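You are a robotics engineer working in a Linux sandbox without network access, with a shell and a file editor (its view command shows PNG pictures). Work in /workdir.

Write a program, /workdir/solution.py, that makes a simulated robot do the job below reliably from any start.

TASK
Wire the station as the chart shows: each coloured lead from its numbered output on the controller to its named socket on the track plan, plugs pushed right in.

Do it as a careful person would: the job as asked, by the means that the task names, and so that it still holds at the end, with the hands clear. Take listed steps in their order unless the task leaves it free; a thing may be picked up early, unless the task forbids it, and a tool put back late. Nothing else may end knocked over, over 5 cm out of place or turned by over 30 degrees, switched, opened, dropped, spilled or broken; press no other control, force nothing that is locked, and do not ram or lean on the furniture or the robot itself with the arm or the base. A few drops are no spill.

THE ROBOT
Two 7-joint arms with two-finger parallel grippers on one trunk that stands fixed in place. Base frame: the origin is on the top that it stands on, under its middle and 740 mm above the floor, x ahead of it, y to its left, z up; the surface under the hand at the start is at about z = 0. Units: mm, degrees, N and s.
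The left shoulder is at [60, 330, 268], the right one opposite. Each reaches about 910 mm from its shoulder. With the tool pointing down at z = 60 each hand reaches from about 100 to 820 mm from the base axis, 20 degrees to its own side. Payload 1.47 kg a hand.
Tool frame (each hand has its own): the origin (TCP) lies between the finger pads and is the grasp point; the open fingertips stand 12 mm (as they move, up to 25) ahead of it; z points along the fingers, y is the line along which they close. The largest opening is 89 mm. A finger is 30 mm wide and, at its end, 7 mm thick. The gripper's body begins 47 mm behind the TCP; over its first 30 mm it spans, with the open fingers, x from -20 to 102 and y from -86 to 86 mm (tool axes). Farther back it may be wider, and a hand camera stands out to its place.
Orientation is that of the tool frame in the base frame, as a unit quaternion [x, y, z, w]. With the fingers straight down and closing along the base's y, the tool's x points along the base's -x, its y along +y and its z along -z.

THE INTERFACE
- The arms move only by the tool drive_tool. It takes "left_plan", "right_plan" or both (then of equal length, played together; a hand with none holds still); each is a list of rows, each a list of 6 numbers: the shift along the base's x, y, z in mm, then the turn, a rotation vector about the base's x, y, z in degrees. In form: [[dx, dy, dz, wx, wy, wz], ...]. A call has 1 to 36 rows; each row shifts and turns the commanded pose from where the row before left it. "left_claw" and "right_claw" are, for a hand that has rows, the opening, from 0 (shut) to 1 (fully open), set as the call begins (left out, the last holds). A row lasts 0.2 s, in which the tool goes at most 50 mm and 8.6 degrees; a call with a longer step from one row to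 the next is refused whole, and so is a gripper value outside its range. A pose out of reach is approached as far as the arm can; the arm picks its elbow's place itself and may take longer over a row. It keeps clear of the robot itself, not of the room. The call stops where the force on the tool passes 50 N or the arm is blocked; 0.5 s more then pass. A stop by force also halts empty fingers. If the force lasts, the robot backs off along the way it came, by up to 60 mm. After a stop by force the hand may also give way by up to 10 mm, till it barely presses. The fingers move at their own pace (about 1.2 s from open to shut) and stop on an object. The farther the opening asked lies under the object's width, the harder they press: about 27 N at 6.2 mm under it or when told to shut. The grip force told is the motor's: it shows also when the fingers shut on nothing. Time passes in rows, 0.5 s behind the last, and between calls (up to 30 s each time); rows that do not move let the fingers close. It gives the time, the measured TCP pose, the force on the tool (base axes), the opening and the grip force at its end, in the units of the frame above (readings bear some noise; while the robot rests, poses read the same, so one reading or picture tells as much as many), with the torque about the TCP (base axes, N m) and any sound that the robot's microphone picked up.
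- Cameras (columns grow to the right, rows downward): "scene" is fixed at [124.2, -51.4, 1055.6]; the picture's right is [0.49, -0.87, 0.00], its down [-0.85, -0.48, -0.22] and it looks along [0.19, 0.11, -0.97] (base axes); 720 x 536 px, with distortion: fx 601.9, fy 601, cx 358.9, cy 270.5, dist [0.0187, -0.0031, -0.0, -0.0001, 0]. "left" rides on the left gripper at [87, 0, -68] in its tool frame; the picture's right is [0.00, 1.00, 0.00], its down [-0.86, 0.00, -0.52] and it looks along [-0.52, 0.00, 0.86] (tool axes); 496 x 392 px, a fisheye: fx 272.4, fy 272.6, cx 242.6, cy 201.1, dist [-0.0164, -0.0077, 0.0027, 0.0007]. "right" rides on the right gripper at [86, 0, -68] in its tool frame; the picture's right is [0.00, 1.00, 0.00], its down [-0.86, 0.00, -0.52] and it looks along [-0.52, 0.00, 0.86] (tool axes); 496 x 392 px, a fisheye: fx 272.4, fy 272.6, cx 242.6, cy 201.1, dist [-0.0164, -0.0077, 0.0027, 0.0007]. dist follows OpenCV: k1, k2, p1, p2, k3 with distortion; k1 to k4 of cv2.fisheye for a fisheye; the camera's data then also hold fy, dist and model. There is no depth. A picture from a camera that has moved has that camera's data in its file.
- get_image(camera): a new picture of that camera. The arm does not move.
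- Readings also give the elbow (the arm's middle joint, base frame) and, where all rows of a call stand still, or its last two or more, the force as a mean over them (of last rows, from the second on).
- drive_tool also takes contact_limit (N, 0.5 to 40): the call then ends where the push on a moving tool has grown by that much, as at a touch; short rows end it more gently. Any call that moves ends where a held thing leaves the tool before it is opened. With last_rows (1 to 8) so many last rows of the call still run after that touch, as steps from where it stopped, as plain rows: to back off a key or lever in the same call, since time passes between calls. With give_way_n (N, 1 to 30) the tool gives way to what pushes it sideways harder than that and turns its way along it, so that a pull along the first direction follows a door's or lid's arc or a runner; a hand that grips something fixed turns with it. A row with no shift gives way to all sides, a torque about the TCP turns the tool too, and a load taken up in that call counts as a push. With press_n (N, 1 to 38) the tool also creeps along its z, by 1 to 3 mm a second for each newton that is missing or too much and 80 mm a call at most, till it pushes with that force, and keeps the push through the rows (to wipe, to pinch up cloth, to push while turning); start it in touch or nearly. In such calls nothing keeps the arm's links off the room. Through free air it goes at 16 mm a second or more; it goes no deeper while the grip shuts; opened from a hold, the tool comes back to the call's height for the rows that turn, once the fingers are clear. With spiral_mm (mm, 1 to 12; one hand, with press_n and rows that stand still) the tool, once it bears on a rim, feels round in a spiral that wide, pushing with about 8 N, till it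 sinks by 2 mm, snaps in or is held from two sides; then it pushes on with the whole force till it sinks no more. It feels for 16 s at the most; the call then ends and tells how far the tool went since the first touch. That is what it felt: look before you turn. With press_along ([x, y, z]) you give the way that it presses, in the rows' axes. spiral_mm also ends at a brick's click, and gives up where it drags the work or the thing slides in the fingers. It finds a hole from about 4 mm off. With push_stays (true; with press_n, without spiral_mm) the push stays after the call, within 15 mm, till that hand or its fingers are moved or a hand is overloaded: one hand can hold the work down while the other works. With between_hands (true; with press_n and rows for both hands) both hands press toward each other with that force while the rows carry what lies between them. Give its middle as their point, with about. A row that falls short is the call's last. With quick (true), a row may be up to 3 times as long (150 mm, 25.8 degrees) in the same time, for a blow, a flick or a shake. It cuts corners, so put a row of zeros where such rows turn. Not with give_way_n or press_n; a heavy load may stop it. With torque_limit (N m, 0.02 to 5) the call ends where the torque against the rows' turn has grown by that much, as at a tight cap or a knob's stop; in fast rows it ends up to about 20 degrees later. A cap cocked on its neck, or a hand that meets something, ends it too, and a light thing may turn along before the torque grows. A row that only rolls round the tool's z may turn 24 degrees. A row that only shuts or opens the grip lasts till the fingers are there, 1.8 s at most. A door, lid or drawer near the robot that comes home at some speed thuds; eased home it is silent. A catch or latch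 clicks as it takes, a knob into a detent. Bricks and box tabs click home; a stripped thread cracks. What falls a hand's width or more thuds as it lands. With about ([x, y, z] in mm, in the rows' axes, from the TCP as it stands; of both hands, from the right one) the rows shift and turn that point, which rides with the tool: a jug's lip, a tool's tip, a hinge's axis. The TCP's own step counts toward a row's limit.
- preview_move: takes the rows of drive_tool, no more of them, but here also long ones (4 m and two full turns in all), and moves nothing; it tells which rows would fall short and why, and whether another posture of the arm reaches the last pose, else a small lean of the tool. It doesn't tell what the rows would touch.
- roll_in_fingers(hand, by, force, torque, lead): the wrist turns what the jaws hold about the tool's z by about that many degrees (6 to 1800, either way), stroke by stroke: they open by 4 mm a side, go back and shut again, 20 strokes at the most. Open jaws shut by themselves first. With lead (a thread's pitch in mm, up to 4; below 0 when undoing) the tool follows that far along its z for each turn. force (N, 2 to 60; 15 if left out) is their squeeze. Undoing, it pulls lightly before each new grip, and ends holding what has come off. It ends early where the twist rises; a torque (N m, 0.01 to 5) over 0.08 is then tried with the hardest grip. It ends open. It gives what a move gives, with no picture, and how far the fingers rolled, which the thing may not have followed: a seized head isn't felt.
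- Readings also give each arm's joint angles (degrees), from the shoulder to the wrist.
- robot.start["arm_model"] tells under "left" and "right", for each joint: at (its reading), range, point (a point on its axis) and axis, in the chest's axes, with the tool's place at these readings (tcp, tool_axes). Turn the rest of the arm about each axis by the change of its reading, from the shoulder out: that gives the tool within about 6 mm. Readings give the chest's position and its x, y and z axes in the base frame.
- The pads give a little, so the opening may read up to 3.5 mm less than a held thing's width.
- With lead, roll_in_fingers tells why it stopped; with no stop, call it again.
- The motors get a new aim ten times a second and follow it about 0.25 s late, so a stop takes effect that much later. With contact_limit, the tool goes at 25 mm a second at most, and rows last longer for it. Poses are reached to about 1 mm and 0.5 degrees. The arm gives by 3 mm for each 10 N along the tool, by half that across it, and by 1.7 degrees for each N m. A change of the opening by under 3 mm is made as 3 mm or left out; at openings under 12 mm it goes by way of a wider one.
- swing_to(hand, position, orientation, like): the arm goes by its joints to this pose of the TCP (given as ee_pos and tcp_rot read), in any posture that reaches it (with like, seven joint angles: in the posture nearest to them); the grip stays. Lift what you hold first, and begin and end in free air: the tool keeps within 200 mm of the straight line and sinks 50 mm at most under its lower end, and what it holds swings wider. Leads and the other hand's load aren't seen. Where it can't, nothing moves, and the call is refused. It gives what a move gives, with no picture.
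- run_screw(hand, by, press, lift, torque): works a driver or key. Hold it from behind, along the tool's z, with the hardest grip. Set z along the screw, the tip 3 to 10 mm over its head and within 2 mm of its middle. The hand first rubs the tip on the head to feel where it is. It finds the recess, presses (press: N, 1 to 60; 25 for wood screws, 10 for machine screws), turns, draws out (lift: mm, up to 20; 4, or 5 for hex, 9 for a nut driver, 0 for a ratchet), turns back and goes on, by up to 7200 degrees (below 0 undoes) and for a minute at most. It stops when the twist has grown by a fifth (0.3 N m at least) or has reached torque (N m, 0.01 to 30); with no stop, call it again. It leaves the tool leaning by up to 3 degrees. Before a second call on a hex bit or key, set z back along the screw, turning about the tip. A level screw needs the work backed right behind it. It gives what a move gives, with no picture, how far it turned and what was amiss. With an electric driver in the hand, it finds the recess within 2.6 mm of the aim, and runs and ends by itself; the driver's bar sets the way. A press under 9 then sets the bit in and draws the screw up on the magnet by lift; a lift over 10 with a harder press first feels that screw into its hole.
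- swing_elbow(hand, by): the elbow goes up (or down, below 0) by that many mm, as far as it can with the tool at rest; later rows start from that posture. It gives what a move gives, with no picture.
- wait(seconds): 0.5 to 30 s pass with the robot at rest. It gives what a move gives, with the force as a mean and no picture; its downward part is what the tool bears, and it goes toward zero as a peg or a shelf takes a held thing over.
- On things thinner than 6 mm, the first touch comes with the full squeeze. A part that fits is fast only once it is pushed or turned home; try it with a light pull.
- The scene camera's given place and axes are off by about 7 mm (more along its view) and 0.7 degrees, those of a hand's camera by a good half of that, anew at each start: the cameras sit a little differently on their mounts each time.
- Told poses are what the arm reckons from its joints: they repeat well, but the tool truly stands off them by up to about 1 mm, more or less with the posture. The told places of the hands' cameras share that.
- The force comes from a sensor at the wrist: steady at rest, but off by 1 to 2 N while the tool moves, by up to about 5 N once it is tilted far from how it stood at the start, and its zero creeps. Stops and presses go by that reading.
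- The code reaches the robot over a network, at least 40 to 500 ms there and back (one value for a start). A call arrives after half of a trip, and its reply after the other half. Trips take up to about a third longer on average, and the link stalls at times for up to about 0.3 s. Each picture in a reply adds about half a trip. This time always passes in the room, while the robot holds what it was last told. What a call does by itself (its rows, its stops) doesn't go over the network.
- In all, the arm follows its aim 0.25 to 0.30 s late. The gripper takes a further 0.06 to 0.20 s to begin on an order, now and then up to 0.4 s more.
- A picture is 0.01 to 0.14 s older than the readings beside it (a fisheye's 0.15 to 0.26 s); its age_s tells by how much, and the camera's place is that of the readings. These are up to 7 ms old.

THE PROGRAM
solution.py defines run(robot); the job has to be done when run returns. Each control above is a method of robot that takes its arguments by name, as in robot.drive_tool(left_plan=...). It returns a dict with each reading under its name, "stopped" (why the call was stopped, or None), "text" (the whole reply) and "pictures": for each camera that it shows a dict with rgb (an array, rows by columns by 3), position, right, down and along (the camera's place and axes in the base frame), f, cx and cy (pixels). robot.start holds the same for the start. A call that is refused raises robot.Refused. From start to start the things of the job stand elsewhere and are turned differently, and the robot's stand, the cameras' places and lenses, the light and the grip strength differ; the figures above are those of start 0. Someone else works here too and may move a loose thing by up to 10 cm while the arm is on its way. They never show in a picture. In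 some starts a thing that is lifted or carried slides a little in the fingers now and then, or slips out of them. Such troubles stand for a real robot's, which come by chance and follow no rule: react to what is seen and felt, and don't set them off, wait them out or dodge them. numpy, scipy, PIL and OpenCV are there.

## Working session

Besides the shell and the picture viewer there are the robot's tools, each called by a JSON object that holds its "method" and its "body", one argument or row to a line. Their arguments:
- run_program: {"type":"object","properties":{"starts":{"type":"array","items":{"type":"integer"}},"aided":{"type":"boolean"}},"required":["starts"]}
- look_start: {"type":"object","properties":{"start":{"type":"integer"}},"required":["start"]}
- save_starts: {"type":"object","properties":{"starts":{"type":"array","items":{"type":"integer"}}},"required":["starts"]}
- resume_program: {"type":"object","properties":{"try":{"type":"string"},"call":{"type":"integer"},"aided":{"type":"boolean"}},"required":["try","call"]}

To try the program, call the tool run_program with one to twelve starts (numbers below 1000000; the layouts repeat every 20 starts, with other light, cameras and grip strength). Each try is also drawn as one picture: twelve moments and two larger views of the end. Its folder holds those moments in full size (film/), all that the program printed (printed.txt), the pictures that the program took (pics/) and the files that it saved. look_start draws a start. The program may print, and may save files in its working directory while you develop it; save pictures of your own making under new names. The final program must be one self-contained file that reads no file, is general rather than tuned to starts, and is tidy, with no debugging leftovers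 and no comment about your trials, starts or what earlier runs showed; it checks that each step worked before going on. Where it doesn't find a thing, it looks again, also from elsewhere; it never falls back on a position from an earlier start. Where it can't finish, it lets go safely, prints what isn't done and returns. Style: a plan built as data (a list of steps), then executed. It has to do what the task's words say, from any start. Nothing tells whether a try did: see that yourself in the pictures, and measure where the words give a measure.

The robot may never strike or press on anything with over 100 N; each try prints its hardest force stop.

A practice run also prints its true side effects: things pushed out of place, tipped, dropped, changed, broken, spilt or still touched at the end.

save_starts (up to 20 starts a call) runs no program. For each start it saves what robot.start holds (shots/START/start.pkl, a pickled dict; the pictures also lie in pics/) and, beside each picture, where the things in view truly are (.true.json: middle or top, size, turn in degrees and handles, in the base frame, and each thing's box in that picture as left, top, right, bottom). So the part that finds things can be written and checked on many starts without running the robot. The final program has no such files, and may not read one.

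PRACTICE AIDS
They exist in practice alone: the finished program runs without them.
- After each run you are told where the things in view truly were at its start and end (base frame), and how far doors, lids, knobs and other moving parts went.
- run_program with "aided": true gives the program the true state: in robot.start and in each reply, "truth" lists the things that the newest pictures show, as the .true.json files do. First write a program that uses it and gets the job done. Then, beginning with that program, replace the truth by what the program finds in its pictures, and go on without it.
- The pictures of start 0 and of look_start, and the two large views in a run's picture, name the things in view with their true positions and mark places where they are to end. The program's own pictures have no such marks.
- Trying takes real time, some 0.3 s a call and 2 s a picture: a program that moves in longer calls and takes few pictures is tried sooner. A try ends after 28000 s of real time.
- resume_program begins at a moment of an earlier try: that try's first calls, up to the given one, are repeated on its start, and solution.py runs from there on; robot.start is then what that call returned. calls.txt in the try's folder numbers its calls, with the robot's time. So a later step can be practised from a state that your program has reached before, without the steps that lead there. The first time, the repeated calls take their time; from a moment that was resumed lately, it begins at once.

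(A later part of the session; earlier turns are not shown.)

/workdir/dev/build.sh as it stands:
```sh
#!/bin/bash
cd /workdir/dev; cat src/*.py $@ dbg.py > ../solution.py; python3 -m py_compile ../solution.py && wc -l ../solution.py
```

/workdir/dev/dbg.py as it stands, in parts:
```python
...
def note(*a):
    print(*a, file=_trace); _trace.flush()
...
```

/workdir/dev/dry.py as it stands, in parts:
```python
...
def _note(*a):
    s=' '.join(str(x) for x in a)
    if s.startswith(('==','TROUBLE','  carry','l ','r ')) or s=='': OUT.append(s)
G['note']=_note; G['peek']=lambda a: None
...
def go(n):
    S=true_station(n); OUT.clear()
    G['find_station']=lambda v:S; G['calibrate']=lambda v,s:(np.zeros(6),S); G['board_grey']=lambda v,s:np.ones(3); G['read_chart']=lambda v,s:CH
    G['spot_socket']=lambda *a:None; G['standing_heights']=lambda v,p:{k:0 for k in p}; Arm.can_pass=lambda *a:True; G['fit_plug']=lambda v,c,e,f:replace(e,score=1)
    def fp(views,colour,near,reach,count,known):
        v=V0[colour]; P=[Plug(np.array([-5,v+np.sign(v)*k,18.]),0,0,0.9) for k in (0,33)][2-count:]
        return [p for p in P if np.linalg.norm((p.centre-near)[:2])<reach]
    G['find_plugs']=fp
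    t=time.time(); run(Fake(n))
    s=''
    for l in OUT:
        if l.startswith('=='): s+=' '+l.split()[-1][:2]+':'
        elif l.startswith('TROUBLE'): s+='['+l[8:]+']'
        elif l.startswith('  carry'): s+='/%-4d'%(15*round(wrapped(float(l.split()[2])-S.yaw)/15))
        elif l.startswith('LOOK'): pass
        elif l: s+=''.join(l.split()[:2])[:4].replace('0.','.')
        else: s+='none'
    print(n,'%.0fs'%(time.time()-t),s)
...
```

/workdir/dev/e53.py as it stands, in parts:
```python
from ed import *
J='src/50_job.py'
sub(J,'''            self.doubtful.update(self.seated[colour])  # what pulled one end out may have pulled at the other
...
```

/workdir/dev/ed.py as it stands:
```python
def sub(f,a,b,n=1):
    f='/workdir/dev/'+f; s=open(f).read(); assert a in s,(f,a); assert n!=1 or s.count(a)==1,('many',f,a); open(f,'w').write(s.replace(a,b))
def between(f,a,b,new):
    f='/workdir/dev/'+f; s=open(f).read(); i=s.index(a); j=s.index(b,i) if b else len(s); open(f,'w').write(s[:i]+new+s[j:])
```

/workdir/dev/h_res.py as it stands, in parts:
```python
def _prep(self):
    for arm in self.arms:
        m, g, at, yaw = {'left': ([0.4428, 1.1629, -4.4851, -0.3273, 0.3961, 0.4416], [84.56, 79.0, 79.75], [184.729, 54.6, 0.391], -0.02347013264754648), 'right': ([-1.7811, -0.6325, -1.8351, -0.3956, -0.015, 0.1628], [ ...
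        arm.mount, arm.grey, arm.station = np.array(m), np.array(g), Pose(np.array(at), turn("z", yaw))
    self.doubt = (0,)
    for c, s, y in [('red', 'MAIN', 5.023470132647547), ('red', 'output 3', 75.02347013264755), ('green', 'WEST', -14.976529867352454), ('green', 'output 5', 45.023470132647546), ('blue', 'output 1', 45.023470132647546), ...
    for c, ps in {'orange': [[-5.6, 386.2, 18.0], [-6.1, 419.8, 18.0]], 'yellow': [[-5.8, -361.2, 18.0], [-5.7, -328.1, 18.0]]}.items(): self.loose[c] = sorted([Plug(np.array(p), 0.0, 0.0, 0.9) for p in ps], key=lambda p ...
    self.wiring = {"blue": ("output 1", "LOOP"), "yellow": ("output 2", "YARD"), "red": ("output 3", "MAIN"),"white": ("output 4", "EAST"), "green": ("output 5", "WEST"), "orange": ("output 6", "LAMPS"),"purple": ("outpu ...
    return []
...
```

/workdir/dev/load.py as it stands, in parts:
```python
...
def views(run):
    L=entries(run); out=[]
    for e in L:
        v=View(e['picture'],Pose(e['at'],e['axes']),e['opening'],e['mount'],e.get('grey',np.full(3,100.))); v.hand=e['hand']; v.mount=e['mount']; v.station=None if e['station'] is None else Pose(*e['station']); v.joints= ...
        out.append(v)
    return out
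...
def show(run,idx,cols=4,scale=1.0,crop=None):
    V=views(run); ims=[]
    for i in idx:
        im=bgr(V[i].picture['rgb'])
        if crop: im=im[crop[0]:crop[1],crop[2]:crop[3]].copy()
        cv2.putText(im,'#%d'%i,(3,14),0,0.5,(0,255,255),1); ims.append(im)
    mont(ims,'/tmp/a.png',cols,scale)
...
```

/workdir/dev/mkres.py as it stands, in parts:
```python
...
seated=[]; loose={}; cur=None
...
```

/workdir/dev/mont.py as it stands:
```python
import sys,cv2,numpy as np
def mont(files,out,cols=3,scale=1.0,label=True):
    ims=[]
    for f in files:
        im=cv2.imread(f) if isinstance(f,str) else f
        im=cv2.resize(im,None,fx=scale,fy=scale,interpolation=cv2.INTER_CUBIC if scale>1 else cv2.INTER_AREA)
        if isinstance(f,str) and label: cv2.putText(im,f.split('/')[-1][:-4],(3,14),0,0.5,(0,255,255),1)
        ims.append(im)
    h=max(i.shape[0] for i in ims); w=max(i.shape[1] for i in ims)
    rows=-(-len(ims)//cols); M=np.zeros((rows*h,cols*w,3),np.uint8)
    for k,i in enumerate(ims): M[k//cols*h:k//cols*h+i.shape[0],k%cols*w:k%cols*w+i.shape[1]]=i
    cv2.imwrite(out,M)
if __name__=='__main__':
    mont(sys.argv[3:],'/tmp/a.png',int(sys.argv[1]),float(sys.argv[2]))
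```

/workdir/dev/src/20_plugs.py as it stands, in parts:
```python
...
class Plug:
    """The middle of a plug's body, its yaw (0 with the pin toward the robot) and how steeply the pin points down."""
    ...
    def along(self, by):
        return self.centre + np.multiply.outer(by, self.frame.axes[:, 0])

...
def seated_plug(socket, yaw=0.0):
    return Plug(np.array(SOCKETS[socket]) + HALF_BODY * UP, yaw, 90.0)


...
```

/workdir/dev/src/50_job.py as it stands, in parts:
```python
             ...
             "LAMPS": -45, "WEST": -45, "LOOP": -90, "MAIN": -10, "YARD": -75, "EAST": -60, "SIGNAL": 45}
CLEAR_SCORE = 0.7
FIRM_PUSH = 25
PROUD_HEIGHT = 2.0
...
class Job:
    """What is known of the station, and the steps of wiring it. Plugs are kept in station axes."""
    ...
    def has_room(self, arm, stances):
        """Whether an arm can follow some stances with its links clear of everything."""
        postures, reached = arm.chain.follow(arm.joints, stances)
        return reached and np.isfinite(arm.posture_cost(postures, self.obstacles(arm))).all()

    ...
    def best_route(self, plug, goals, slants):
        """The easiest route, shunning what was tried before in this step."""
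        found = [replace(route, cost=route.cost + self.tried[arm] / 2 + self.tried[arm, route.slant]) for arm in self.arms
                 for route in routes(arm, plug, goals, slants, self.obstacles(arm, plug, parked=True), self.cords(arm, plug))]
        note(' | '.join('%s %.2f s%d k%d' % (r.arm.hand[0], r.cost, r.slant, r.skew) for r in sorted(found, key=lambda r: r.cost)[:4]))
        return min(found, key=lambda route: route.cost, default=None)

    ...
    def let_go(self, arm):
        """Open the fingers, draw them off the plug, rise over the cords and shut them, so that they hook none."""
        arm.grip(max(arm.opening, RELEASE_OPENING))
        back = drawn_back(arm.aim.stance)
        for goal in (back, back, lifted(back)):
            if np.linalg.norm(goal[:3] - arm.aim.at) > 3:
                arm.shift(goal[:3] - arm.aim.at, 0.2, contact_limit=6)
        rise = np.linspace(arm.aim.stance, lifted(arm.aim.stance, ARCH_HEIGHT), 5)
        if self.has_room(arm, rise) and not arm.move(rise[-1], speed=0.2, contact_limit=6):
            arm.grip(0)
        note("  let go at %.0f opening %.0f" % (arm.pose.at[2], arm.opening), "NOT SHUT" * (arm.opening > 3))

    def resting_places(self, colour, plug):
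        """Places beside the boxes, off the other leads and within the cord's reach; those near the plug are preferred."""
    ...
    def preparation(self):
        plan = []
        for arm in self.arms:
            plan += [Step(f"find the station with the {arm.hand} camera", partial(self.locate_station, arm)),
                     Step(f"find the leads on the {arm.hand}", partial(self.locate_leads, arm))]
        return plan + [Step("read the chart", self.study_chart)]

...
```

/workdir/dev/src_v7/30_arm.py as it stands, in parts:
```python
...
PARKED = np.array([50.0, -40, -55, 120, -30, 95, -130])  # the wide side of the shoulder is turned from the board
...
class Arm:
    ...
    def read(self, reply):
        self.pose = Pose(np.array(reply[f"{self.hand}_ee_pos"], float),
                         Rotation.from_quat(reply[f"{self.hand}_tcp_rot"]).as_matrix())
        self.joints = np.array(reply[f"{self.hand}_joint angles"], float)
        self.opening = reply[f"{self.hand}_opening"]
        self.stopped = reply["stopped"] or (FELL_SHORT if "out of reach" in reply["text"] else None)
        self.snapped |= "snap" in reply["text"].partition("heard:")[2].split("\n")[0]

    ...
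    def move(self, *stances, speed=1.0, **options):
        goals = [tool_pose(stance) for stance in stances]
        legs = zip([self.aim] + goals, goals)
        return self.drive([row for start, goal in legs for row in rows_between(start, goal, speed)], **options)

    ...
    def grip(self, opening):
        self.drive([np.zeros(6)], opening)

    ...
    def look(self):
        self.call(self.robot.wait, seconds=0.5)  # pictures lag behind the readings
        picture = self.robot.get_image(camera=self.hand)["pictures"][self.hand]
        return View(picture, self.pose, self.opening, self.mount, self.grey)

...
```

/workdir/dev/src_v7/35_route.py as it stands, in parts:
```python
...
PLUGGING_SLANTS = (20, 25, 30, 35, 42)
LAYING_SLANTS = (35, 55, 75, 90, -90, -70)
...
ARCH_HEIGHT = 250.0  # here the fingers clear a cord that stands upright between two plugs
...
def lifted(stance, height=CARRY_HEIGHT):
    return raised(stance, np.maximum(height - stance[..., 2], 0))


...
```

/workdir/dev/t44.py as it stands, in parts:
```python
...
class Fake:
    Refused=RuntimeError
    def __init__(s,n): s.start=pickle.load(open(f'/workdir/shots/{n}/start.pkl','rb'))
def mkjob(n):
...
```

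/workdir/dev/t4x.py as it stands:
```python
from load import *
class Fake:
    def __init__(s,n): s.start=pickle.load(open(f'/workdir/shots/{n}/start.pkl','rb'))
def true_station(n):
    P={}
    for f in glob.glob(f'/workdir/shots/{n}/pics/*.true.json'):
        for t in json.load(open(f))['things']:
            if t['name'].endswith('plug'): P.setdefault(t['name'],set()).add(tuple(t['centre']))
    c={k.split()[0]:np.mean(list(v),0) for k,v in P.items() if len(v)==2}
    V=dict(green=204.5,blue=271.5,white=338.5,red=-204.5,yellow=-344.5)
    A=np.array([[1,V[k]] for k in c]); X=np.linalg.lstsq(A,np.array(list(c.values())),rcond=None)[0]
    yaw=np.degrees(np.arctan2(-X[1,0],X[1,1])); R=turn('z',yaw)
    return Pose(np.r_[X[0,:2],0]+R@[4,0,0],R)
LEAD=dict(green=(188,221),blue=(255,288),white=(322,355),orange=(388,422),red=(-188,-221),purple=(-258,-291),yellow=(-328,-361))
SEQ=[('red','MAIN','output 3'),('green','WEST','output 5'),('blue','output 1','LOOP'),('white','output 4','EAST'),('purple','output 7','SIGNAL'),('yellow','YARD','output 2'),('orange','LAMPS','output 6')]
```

View /tmp/a.png

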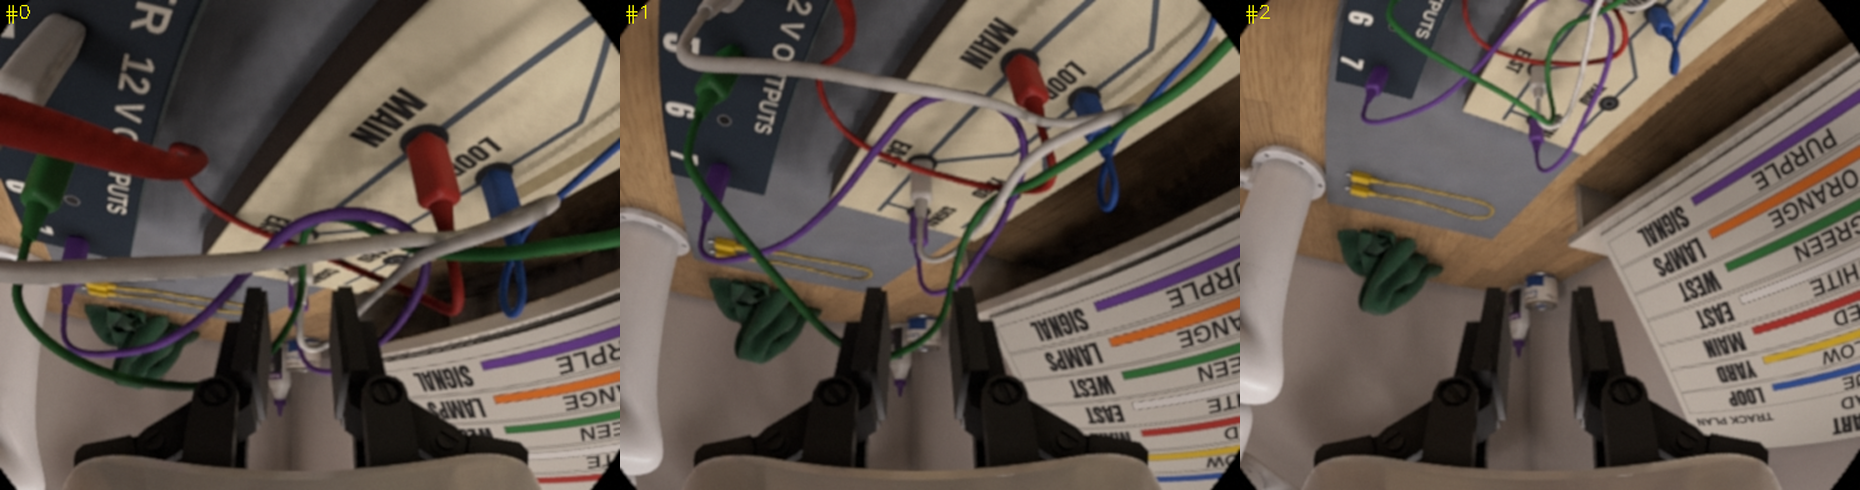

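View /workdir/runs/036_start147/film.png

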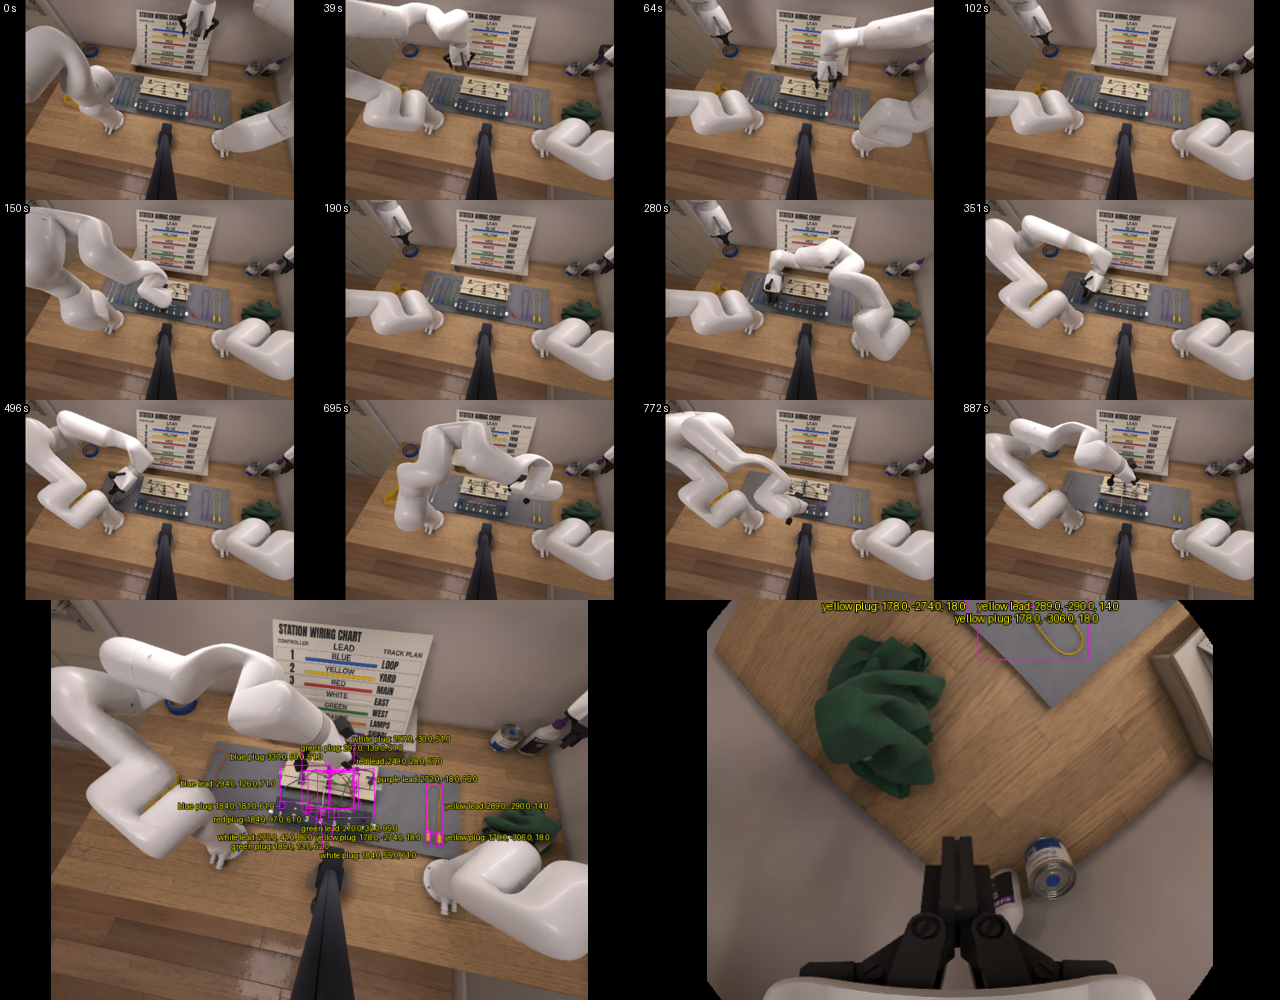

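```bash
cd /workdir/dev; python3 - <<'E'
from ed import *
between('src/50_job.py','        rise = np.linspace(arm.aim.stance, lifted(arm.aim.stance, ARCH_HEIGHT), 5)','        note("  let go at','''        low = arm.aim.stance
        for turned in [low] + [np.r_[low[:3], low[3] + yaw, lean] for yaw, lean in UNHOOKING_TURNS]:
            way = np.vstack([np.linspace(arm.aim.stance, turned, 4), np.linspace(turned, lifted(turned, ARCH_HEIGHT), 5)])
            if self.has_room(arm, way) and not arm.move(turned, way[-1], speed=0.2, contact_limit=6):
                arm.grip(0)
                break
''')
sub('src/50_job.py','CLEAR_SCORE = 0.7\n','''# Yaws and leans at which a cord that lies on a finger may slide off it.
UNHOOKING_TURNS = ((0, 5), (0, 25), (0, -10), (45, 0), (-45, 0))
CLEAR_SCORE = 0.7
''')
E
python3 mkres.py 035_start147 10; cat >> h_res.py <<'E'
def run(robot):
    job = Job(robot); job.preparation()
    arm = job.arms[0]
    job.let_go(arm); arm.look()
E
./build.sh h_res.py
```

```text
1571 ../solution.py
```

{"method": "resume_program", "body": {
  "try": "035_start147",
  "call": 397
}}

```text
start 147: the program ran to its end; ended at 887 s after 7 calls; force stops 0; side effects: none; picture: runs/037_start147/film.png
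truly, at the start (base frame, mm): red lead middle [288.0, -150.0, 14.0]; red plug middle [178.0, -134.0, 18.0], turned 90.0 degrees; red plug middle [178.0, -166.0, 18.0], turned 90.0 degrees; blue lead middle [288.0, 327.0, 14.0]; blue plug middle [178.0, 343.0, 18.0], turned 90.0 degrees; blue plug middle [178.0, 311.0, 18.0], turned 90.0 degrees; yellow lead middle [289.0, -290.0, 14.0]; yellow plug middle [178.0, -274.0, 18.0], turned 90.0 degrees; yellow plug middle [178.0, -306.0, 18.0], turned 90.0 degrees; green lead middle [288.0, 260.0, 14.0]; green plug middle [178.0, 276.0, 18.0], turned 90.0 degrees; green plug middle [178.0, 243.0, 18.0], turned 90.0 degrees; white lead middle [288.0, 394.0, 14.0]; white plug middle [178.0, 410.0, 18.0], turned 90.0 degrees; white plug middle [178.0, 377.0, 18.0], turned 90.0 degrees; purple lead middle [289.0, -220.0, 14.0]
truly, at the end (base frame, mm): red lead middle [250.0, 28.0, 67.0]; red plug middle [297.0, 55.0, 51.0], turned 94.0 degrees; red plug middle [184.0, 97.0, 61.0], turned 165.0 degrees; blue lead middle [294.0, 126.0, 71.0]; blue plug middle [337.0, 60.0, 51.0], turned 30.0 degrees; blue plug middle [184.0, 181.0, 61.0], turned 135.0 degrees; yellow lead middle [289.0, -290.0, 14.0]; yellow plug middle [178.0, -274.0, 18.0], turned 90.0 degrees; yellow plug middle [178.0, -306.0, 18.0], turned 90.0 degrees; green lead middle [270.0, 32.0, 95.0]; green plug middle [185.0, 13.0, 62.0], turned 46.0 degrees; green plug middle [297.0, 139.0, 51.0], turned 74.0 degrees; white lead middle [275.0, 42.0, 86.0]; white plug middle [297.0, -30.0, 51.0], turned 31.0 degrees; white plug middle [184.0, 55.0, 61.0], turned 75.0 degrees; purple lead middle [272.0, -18.0, 95.0]
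cpu 0 t 886 calls 7
```

```bash
cd /workdir/dev; cut -c1-230 ../runs/037_start147/trace.txt
```

```text
   .1 t873 l n=1  at 286.7 -12.8 75.2 err 0.0 0.0 0.0/0.0 F -0.9 -0.4 -0.6 op 22.8 J [132, -69, -93, 157, -118, 49, -116] 
   .2 t875 l n=5 {'contact_limit': 6} at 274.7 7.9 108.2 err -0.5 0.8 0.2/0.1 F -0.8 -0.1 -0.9 op 22.8 J [123, -69, -84, 162, -109, 49, -120] 
   .3 t878 l n=6 {'contact_limit': 6} at 275.0 7.6 154.7 err -0.2 0.5 -0.3/0.0 F -1.3 -0.3 -1.2 op 22.8 J [119, -69, -73, 162, -96, 51, -126] 
   .4 t883 l n=12 {'contact_limit': 6} at 275.1 7.7 249.5 err -0.1 0.6 -0.5/0.2 F -0.8 -0.4 -1.1 op 22.8 J [119, -72, -54, 155, -75, 61, -134] 
   .5 t884 l n=1  at 275.2 7.8 249.2 err -0.0 0.7 -0.8/0.2 F -0.9 -0.3 -0.9 op 0.0 J [119, -72, -54, 155, -75, 61, -134] 
  let go at 249 opening 0 
   .7 l look #0
```

```bash
cd /workdir/dev; python3 mkres.py 035_start147 10; cat >> h_res.py <<'E'
def run(robot):
    job = Job(robot); job.preparation()
    arm = job.arms[0]
    arm.look()
    low = arm.aim.stance; low[2] = 155
    for turned in [np.r_[low[:3], low[3] + yaw, lean] for yaw, lean in UNHOOKING_TURNS]:
        way = np.vstack([np.linspace(arm.aim.stance, turned, 4), np.linspace(turned, lifted(turned, ARCH_HEIGHT), 5)])
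        note(turned.round(), job.has_room(arm, way))
        if job.has_room(arm, way):
            s = arm.move(turned, speed=0.2, contact_limit=6); arm.look()
            if not arm.move(way[-1], speed=0.2, contact_limit=6): break
    arm.look()
E
./build.sh h_res.py
```

```text
1579 ../solution.py
```

{"method": "resume_program", "body": {
  "try": "035_start147",
  "call": 400
}}

```text
start 147: the program ran to its end; ended at 896 s after 8 calls; force stops 0; side effects: none; picture: runs/038_start147/film.png
truly, at the start (base frame, mm): red lead middle [288.0, -150.0, 14.0]; red plug middle [178.0, -134.0, 18.0], turned 90.0 degrees; red plug middle [178.0, -166.0, 18.0], turned 90.0 degrees; blue lead middle [288.0, 327.0, 14.0]; blue plug middle [178.0, 343.0, 18.0], turned 90.0 degrees; blue plug middle [178.0, 311.0, 18.0], turned 90.0 degrees; yellow lead middle [289.0, -290.0, 14.0]; yellow plug middle [178.0, -274.0, 18.0], turned 90.0 degrees; yellow plug middle [178.0, -306.0, 18.0], turned 90.0 degrees; green lead middle [288.0, 260.0, 14.0]; green plug middle [178.0, 276.0, 18.0], turned 90.0 degrees; green plug middle [178.0, 243.0, 18.0], turned 90.0 degrees; white lead middle [288.0, 394.0, 14.0]; white plug middle [178.0, 410.0, 18.0], turned 90.0 degrees; white plug middle [178.0, 377.0, 18.0], turned 90.0 degrees; purple lead middle [289.0, -220.0, 14.0]
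truly, at the end (base frame, mm): red lead middle [250.0, 28.0, 67.0]; red plug middle [297.0, 55.0, 51.0], turned 94.0 degrees; red plug middle [184.0, 97.0, 61.0], turned 165.0 degrees; blue lead middle [294.0, 126.0, 71.0]; blue plug middle [337.0, 60.0, 51.0], turned 30.0 degrees; blue plug middle [184.0, 181.0, 61.0], turned 135.0 degrees; yellow lead middle [289.0, -290.0, 14.0]; yellow plug middle [178.0, -274.0, 18.0], turned 90.0 degrees; yellow plug middle [178.0, -306.0, 18.0], turned 90.0 degrees; green lead middle [266.0, 32.0, 95.0]; green plug middle [184.0, 13.0, 63.0], turned 45.0 degrees; green plug middle [297.0, 139.0, 51.0], turned 74.0 degrees; white lead middle [275.0, 42.0, 87.0]; white plug middle [297.0, -30.0, 51.0], turned 31.0 degrees; white plug middle [184.0, 55.0, 61.0], turned 75.0 degrees; purple lead middle [271.0, -18.0, 93.0]
cpu 0 t 896 calls 8
```

```bash
cd /workdir/dev; cut -c1-230 ../runs/038_start147/trace.txt;  python3 - <<'E'
from load import *
n=len(views('038_start147'))
show('038_start147',range(n),3,1.25)
E
```

```text
   .2 l look #0
[274.   8. 155. -60.   5.] True
   .3 t888 l n=25 {'contact_limit': 6} at 274.7 7.4 156.8 err 0.7 -0.7 1.8/1.0 F -0.4 -0.7 -0.8 op 22.8 J [147, -54, -76, 132, -52, 79, -142] 
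   .5 l look #1
   .6 t894 l n=11 {'contact_limit': 6} at 274.7 7.8 251.2 err 0.7 -0.3 1.2/1.0 F -0.9 -0.4 -0.6 op 22.8 J [145, -52, -65, 123, -43, 90, -145] 
   .8 l look #2
```

View /tmp/a.png

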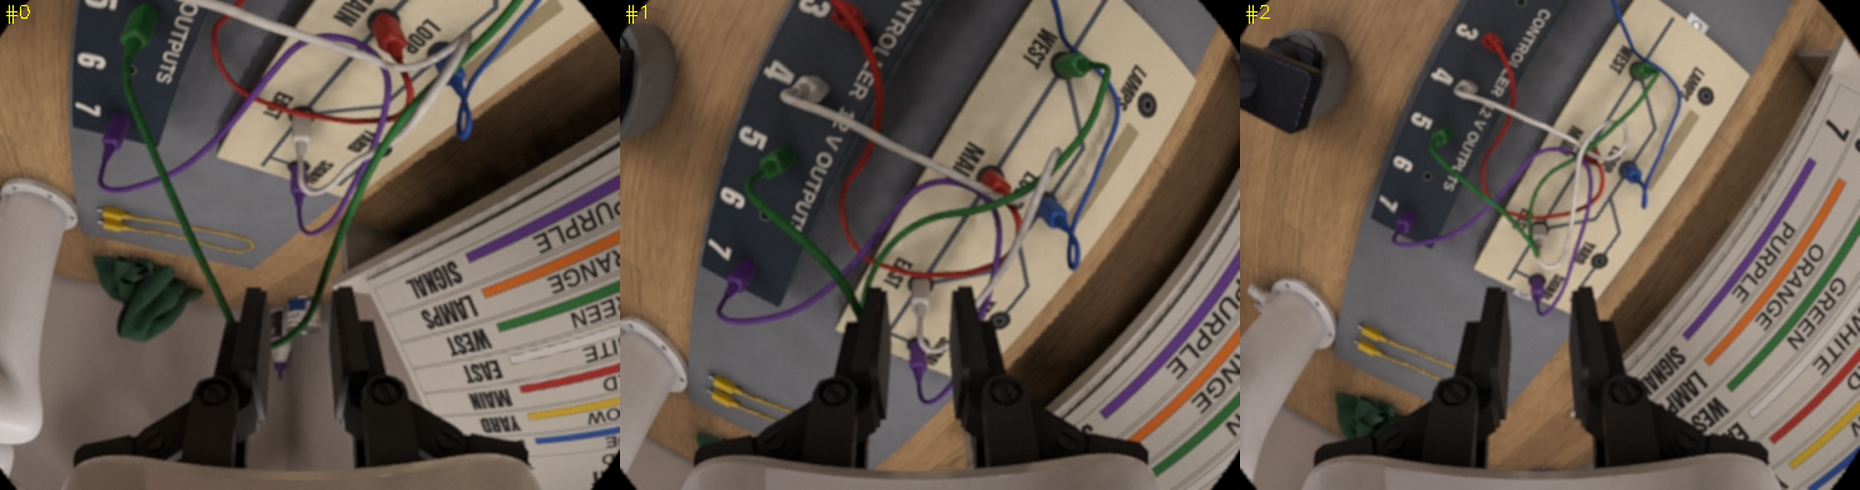

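```bash
cd /workdir/dev; python3 - <<'E'
from ed import *
between('src/50_job.py','        low = arm.aim.stance\n','        note("  let go at','''        *at, yaw, lean = arm.aim.stance
        for twist, share in UNHOOKING_TURNS:
            turned = np.r_[at, yaw + twist, lean * share]
            way = np.vstack([np.linspace(arm.aim.stance, turned, 4), np.linspace(turned, lifted(turned, ARCH_HEIGHT), 5)])
            if self.has_room(arm, way) and not arm.move(turned, way[-1], speed=0.35, contact_limit=4):
                arm.grip(0)
                break
            note("  UNHOOK failed", twist, share, self.has_room(arm, way))
''')
between('src/50_job.py','# Yaws and leans at which','CLEAR_SCORE','''# A cord that lies on a leaning finger slides off an upright one. Changes of yaw, with the share of the lean that is kept.
UNHOOKING_TURNS = ((0, 0), (0, 1), (0, -0.6), (45, 0), (-45, 0))
''')
sub('src/50_job.py','"""Open the fingers, draw them off the plug, rise over the cords and shut them, so that they hook none."""','"""Open the fingers, draw them off the plug, rise over the cords without hooking one, and shut them."""')
E
./build.sh; timeout 550 python3 dry.py 0 3 7 11 16 2>&1 | tail
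```

```text
1558 ../solution.py
The station is wired.
0 40s  MA:r.1/-15  3:r.1/30   WE:r.1/-45  5:l.0/15   1:r.1/15   LO:l.7/-60  7:l.3/-15  SI:l.8/30   4:l.1/15   EA:l.6/-60  YA:r.7/-90  2:r.1/-15  LA:l.3/-45  6:l.2/0    MA:l.3 3:l.5 LA:r.2 6:l.2 YA:r.1 2:r.1 WE:r.0 5:l.2 1:l.0 LO:l.2 7:l.0 SI:l.0 4:l.2 EA:r.5
The station is wired.
3 40s  MA:r.2/-15  3:r.2/15   WE:r.3/-60  5:l.2/45   1:l1.3/60   LO:l.7/-60  7:l.1/15   SI:l.1/30   4:l.7/0    EA:l.6/-60  YA:r.8/-75  2:r.3/15   LA:l.4/-45  6:l.7/30   MA:l.3 3:r.3 LA:r.3 6:l.5 YA:r.4 2:r.1 WE:r.0 5:r1.9 1:r.0 LO:r.2 7:l.1 SI:l.0 4:r.2 EA:r.4
The station is wired.
7 45s  MA:l.2/0    3:r.5/75   WE:r.3/-15  5:l.2/45   1:l1.3/45   LO:l.8/-60  7:l.2/15   SI:l.1/30   4:l.9/-15  EA:l.4/0    YA:r.9/-90  2:r.2/0    LA:l.6/0    6:l1.0/30   MA:r.3 3:r.3 LA:r.1 6:l.6 YA:r.2 2:r.2 WE:r.4 5:r2.5 1:r.0 LO:r.2 7:l.1 SI:l.0 4:r.3 EA:r.4
The station is wired.
11 45s  MA:r.2/-15  3:r.1/-15  WE:l.1/-45  5:l.0/15   1:r.1/15   LO:l.7/-60  7:l.4/-15  SI:l.8/30   4:l.1/15   EA:l.5/0    YA:r.7/-90  2:r.1/0    LA:l.2/-45  6:l.3/0    MA:l.3 3:r.3 LA:r.1 6:l.2 YA:r.1 2:r.1 WE:r.0 5:l.2 1:l.0 LO:l.2 7:l.0 SI:l.0 4:l.2 EA:r.5
The station is wired.
16 46s  MA:r.2/-15  3:r.0/15   WE:r.1/-45  5:l.0/15   1:l.1/15   LO:l.6/-60  7:l.4/-15  SI:r.3/45   4:l.1/15   EA:l.5/-60  YA:r.7/-75  2:r.0/15   LA:l.2/-60  6:l.2/0    MA:l.3 3:l.1 LA:r.1 6:l.2 YA:r.4 2:r.1 WE:r.0 5:l.2 1:l.0 LO:l.2 7:l.0 SI:l.0 4:l.1 EA:r.5
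```

```bash
cd /workdir/dev; python3 mkres.py 035_start147 14; cat > t60.py <<'E'
from load import *
exec(open('h_res.py').read())
class Fake:
    Refused=RuntimeError
    def __init__(s,n): s.start=pickle.load(open(f'/workdir/shots/{n}/start.pkl','rb'))
job=Job(Fake(7)); job.preparation()
for a in job.arms: a.joints=PARKED.copy()
job.seated['green'].pop('output 5')
for x in (43.3,48,52,58):
  for yaw in (78,90):
    plug=Plug(np.array([x,-51,18.]),yaw); job.loose['green']=[plug]
    goals=[replace(seated_plug('output 5',15+off),score=-(off/120)**2) for off in range(-180,180,15)]
    print(x,yaw)
    job.best_route(plug,goals,PLUGGING_SLANTS)
    places=job.resting_places('green',plug)
    job.best_route(plug,places,LAYING_SLANTS)
    job.best_route(replace(plug,centre=plug.along(-35)),places,LAYING_SLANTS)
E
python3 t60.py
```

```text
43.3 78



43.3 90



48 78



48 90



52 78



52 90



58 78



58 90
```

```bash
cd /workdir/dev; sed -i "s/'  carry','l ','r ')) or/'  carry','l ','r ','  UNHOOK')) or/; s/        elif l.startswith('LOOK'): pass/        elif l.startswith('LOOK'): pass\n        elif l.startswith('  UNHOOK'): s+='<U'+l[15:]+'>'/" dry.py; (timeout 560 python3 dry.py 1 2 3 4 5 6 7 8 9 > /tmp/d1.txt 2>&1 &  timeout 560 python3 dry.py 10 12 13 14 15 17 18 19 > /tmp/d2.txt 2>&1; wait); cat /tmp/d1.txt /tmp/d2.txt | grep -c "is wired"; cat /tmp/d1.txt /tmp/d2.txt | grep -v "is wired" | grep -o '^[0-9]* \|.\{14\}<U[^>]*>\|\[[^]]*\]' | tr '\n' ' '
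```

```text
17
1  2  3  4  5  6     LO:l.9/-60 <U 0 0 False> 7  8  9  10  5  LA:l.2/-60 <U 0 0 False> 12  13  14  15  17  4 2:r.1 WE:l.2<U 0 0 False> 18  19  
```

```bash
cd /workdir/dev; ./build.sh; rm -rf src_v8; cp -r src src_v8
```

```text
1558 ../solution.py
```

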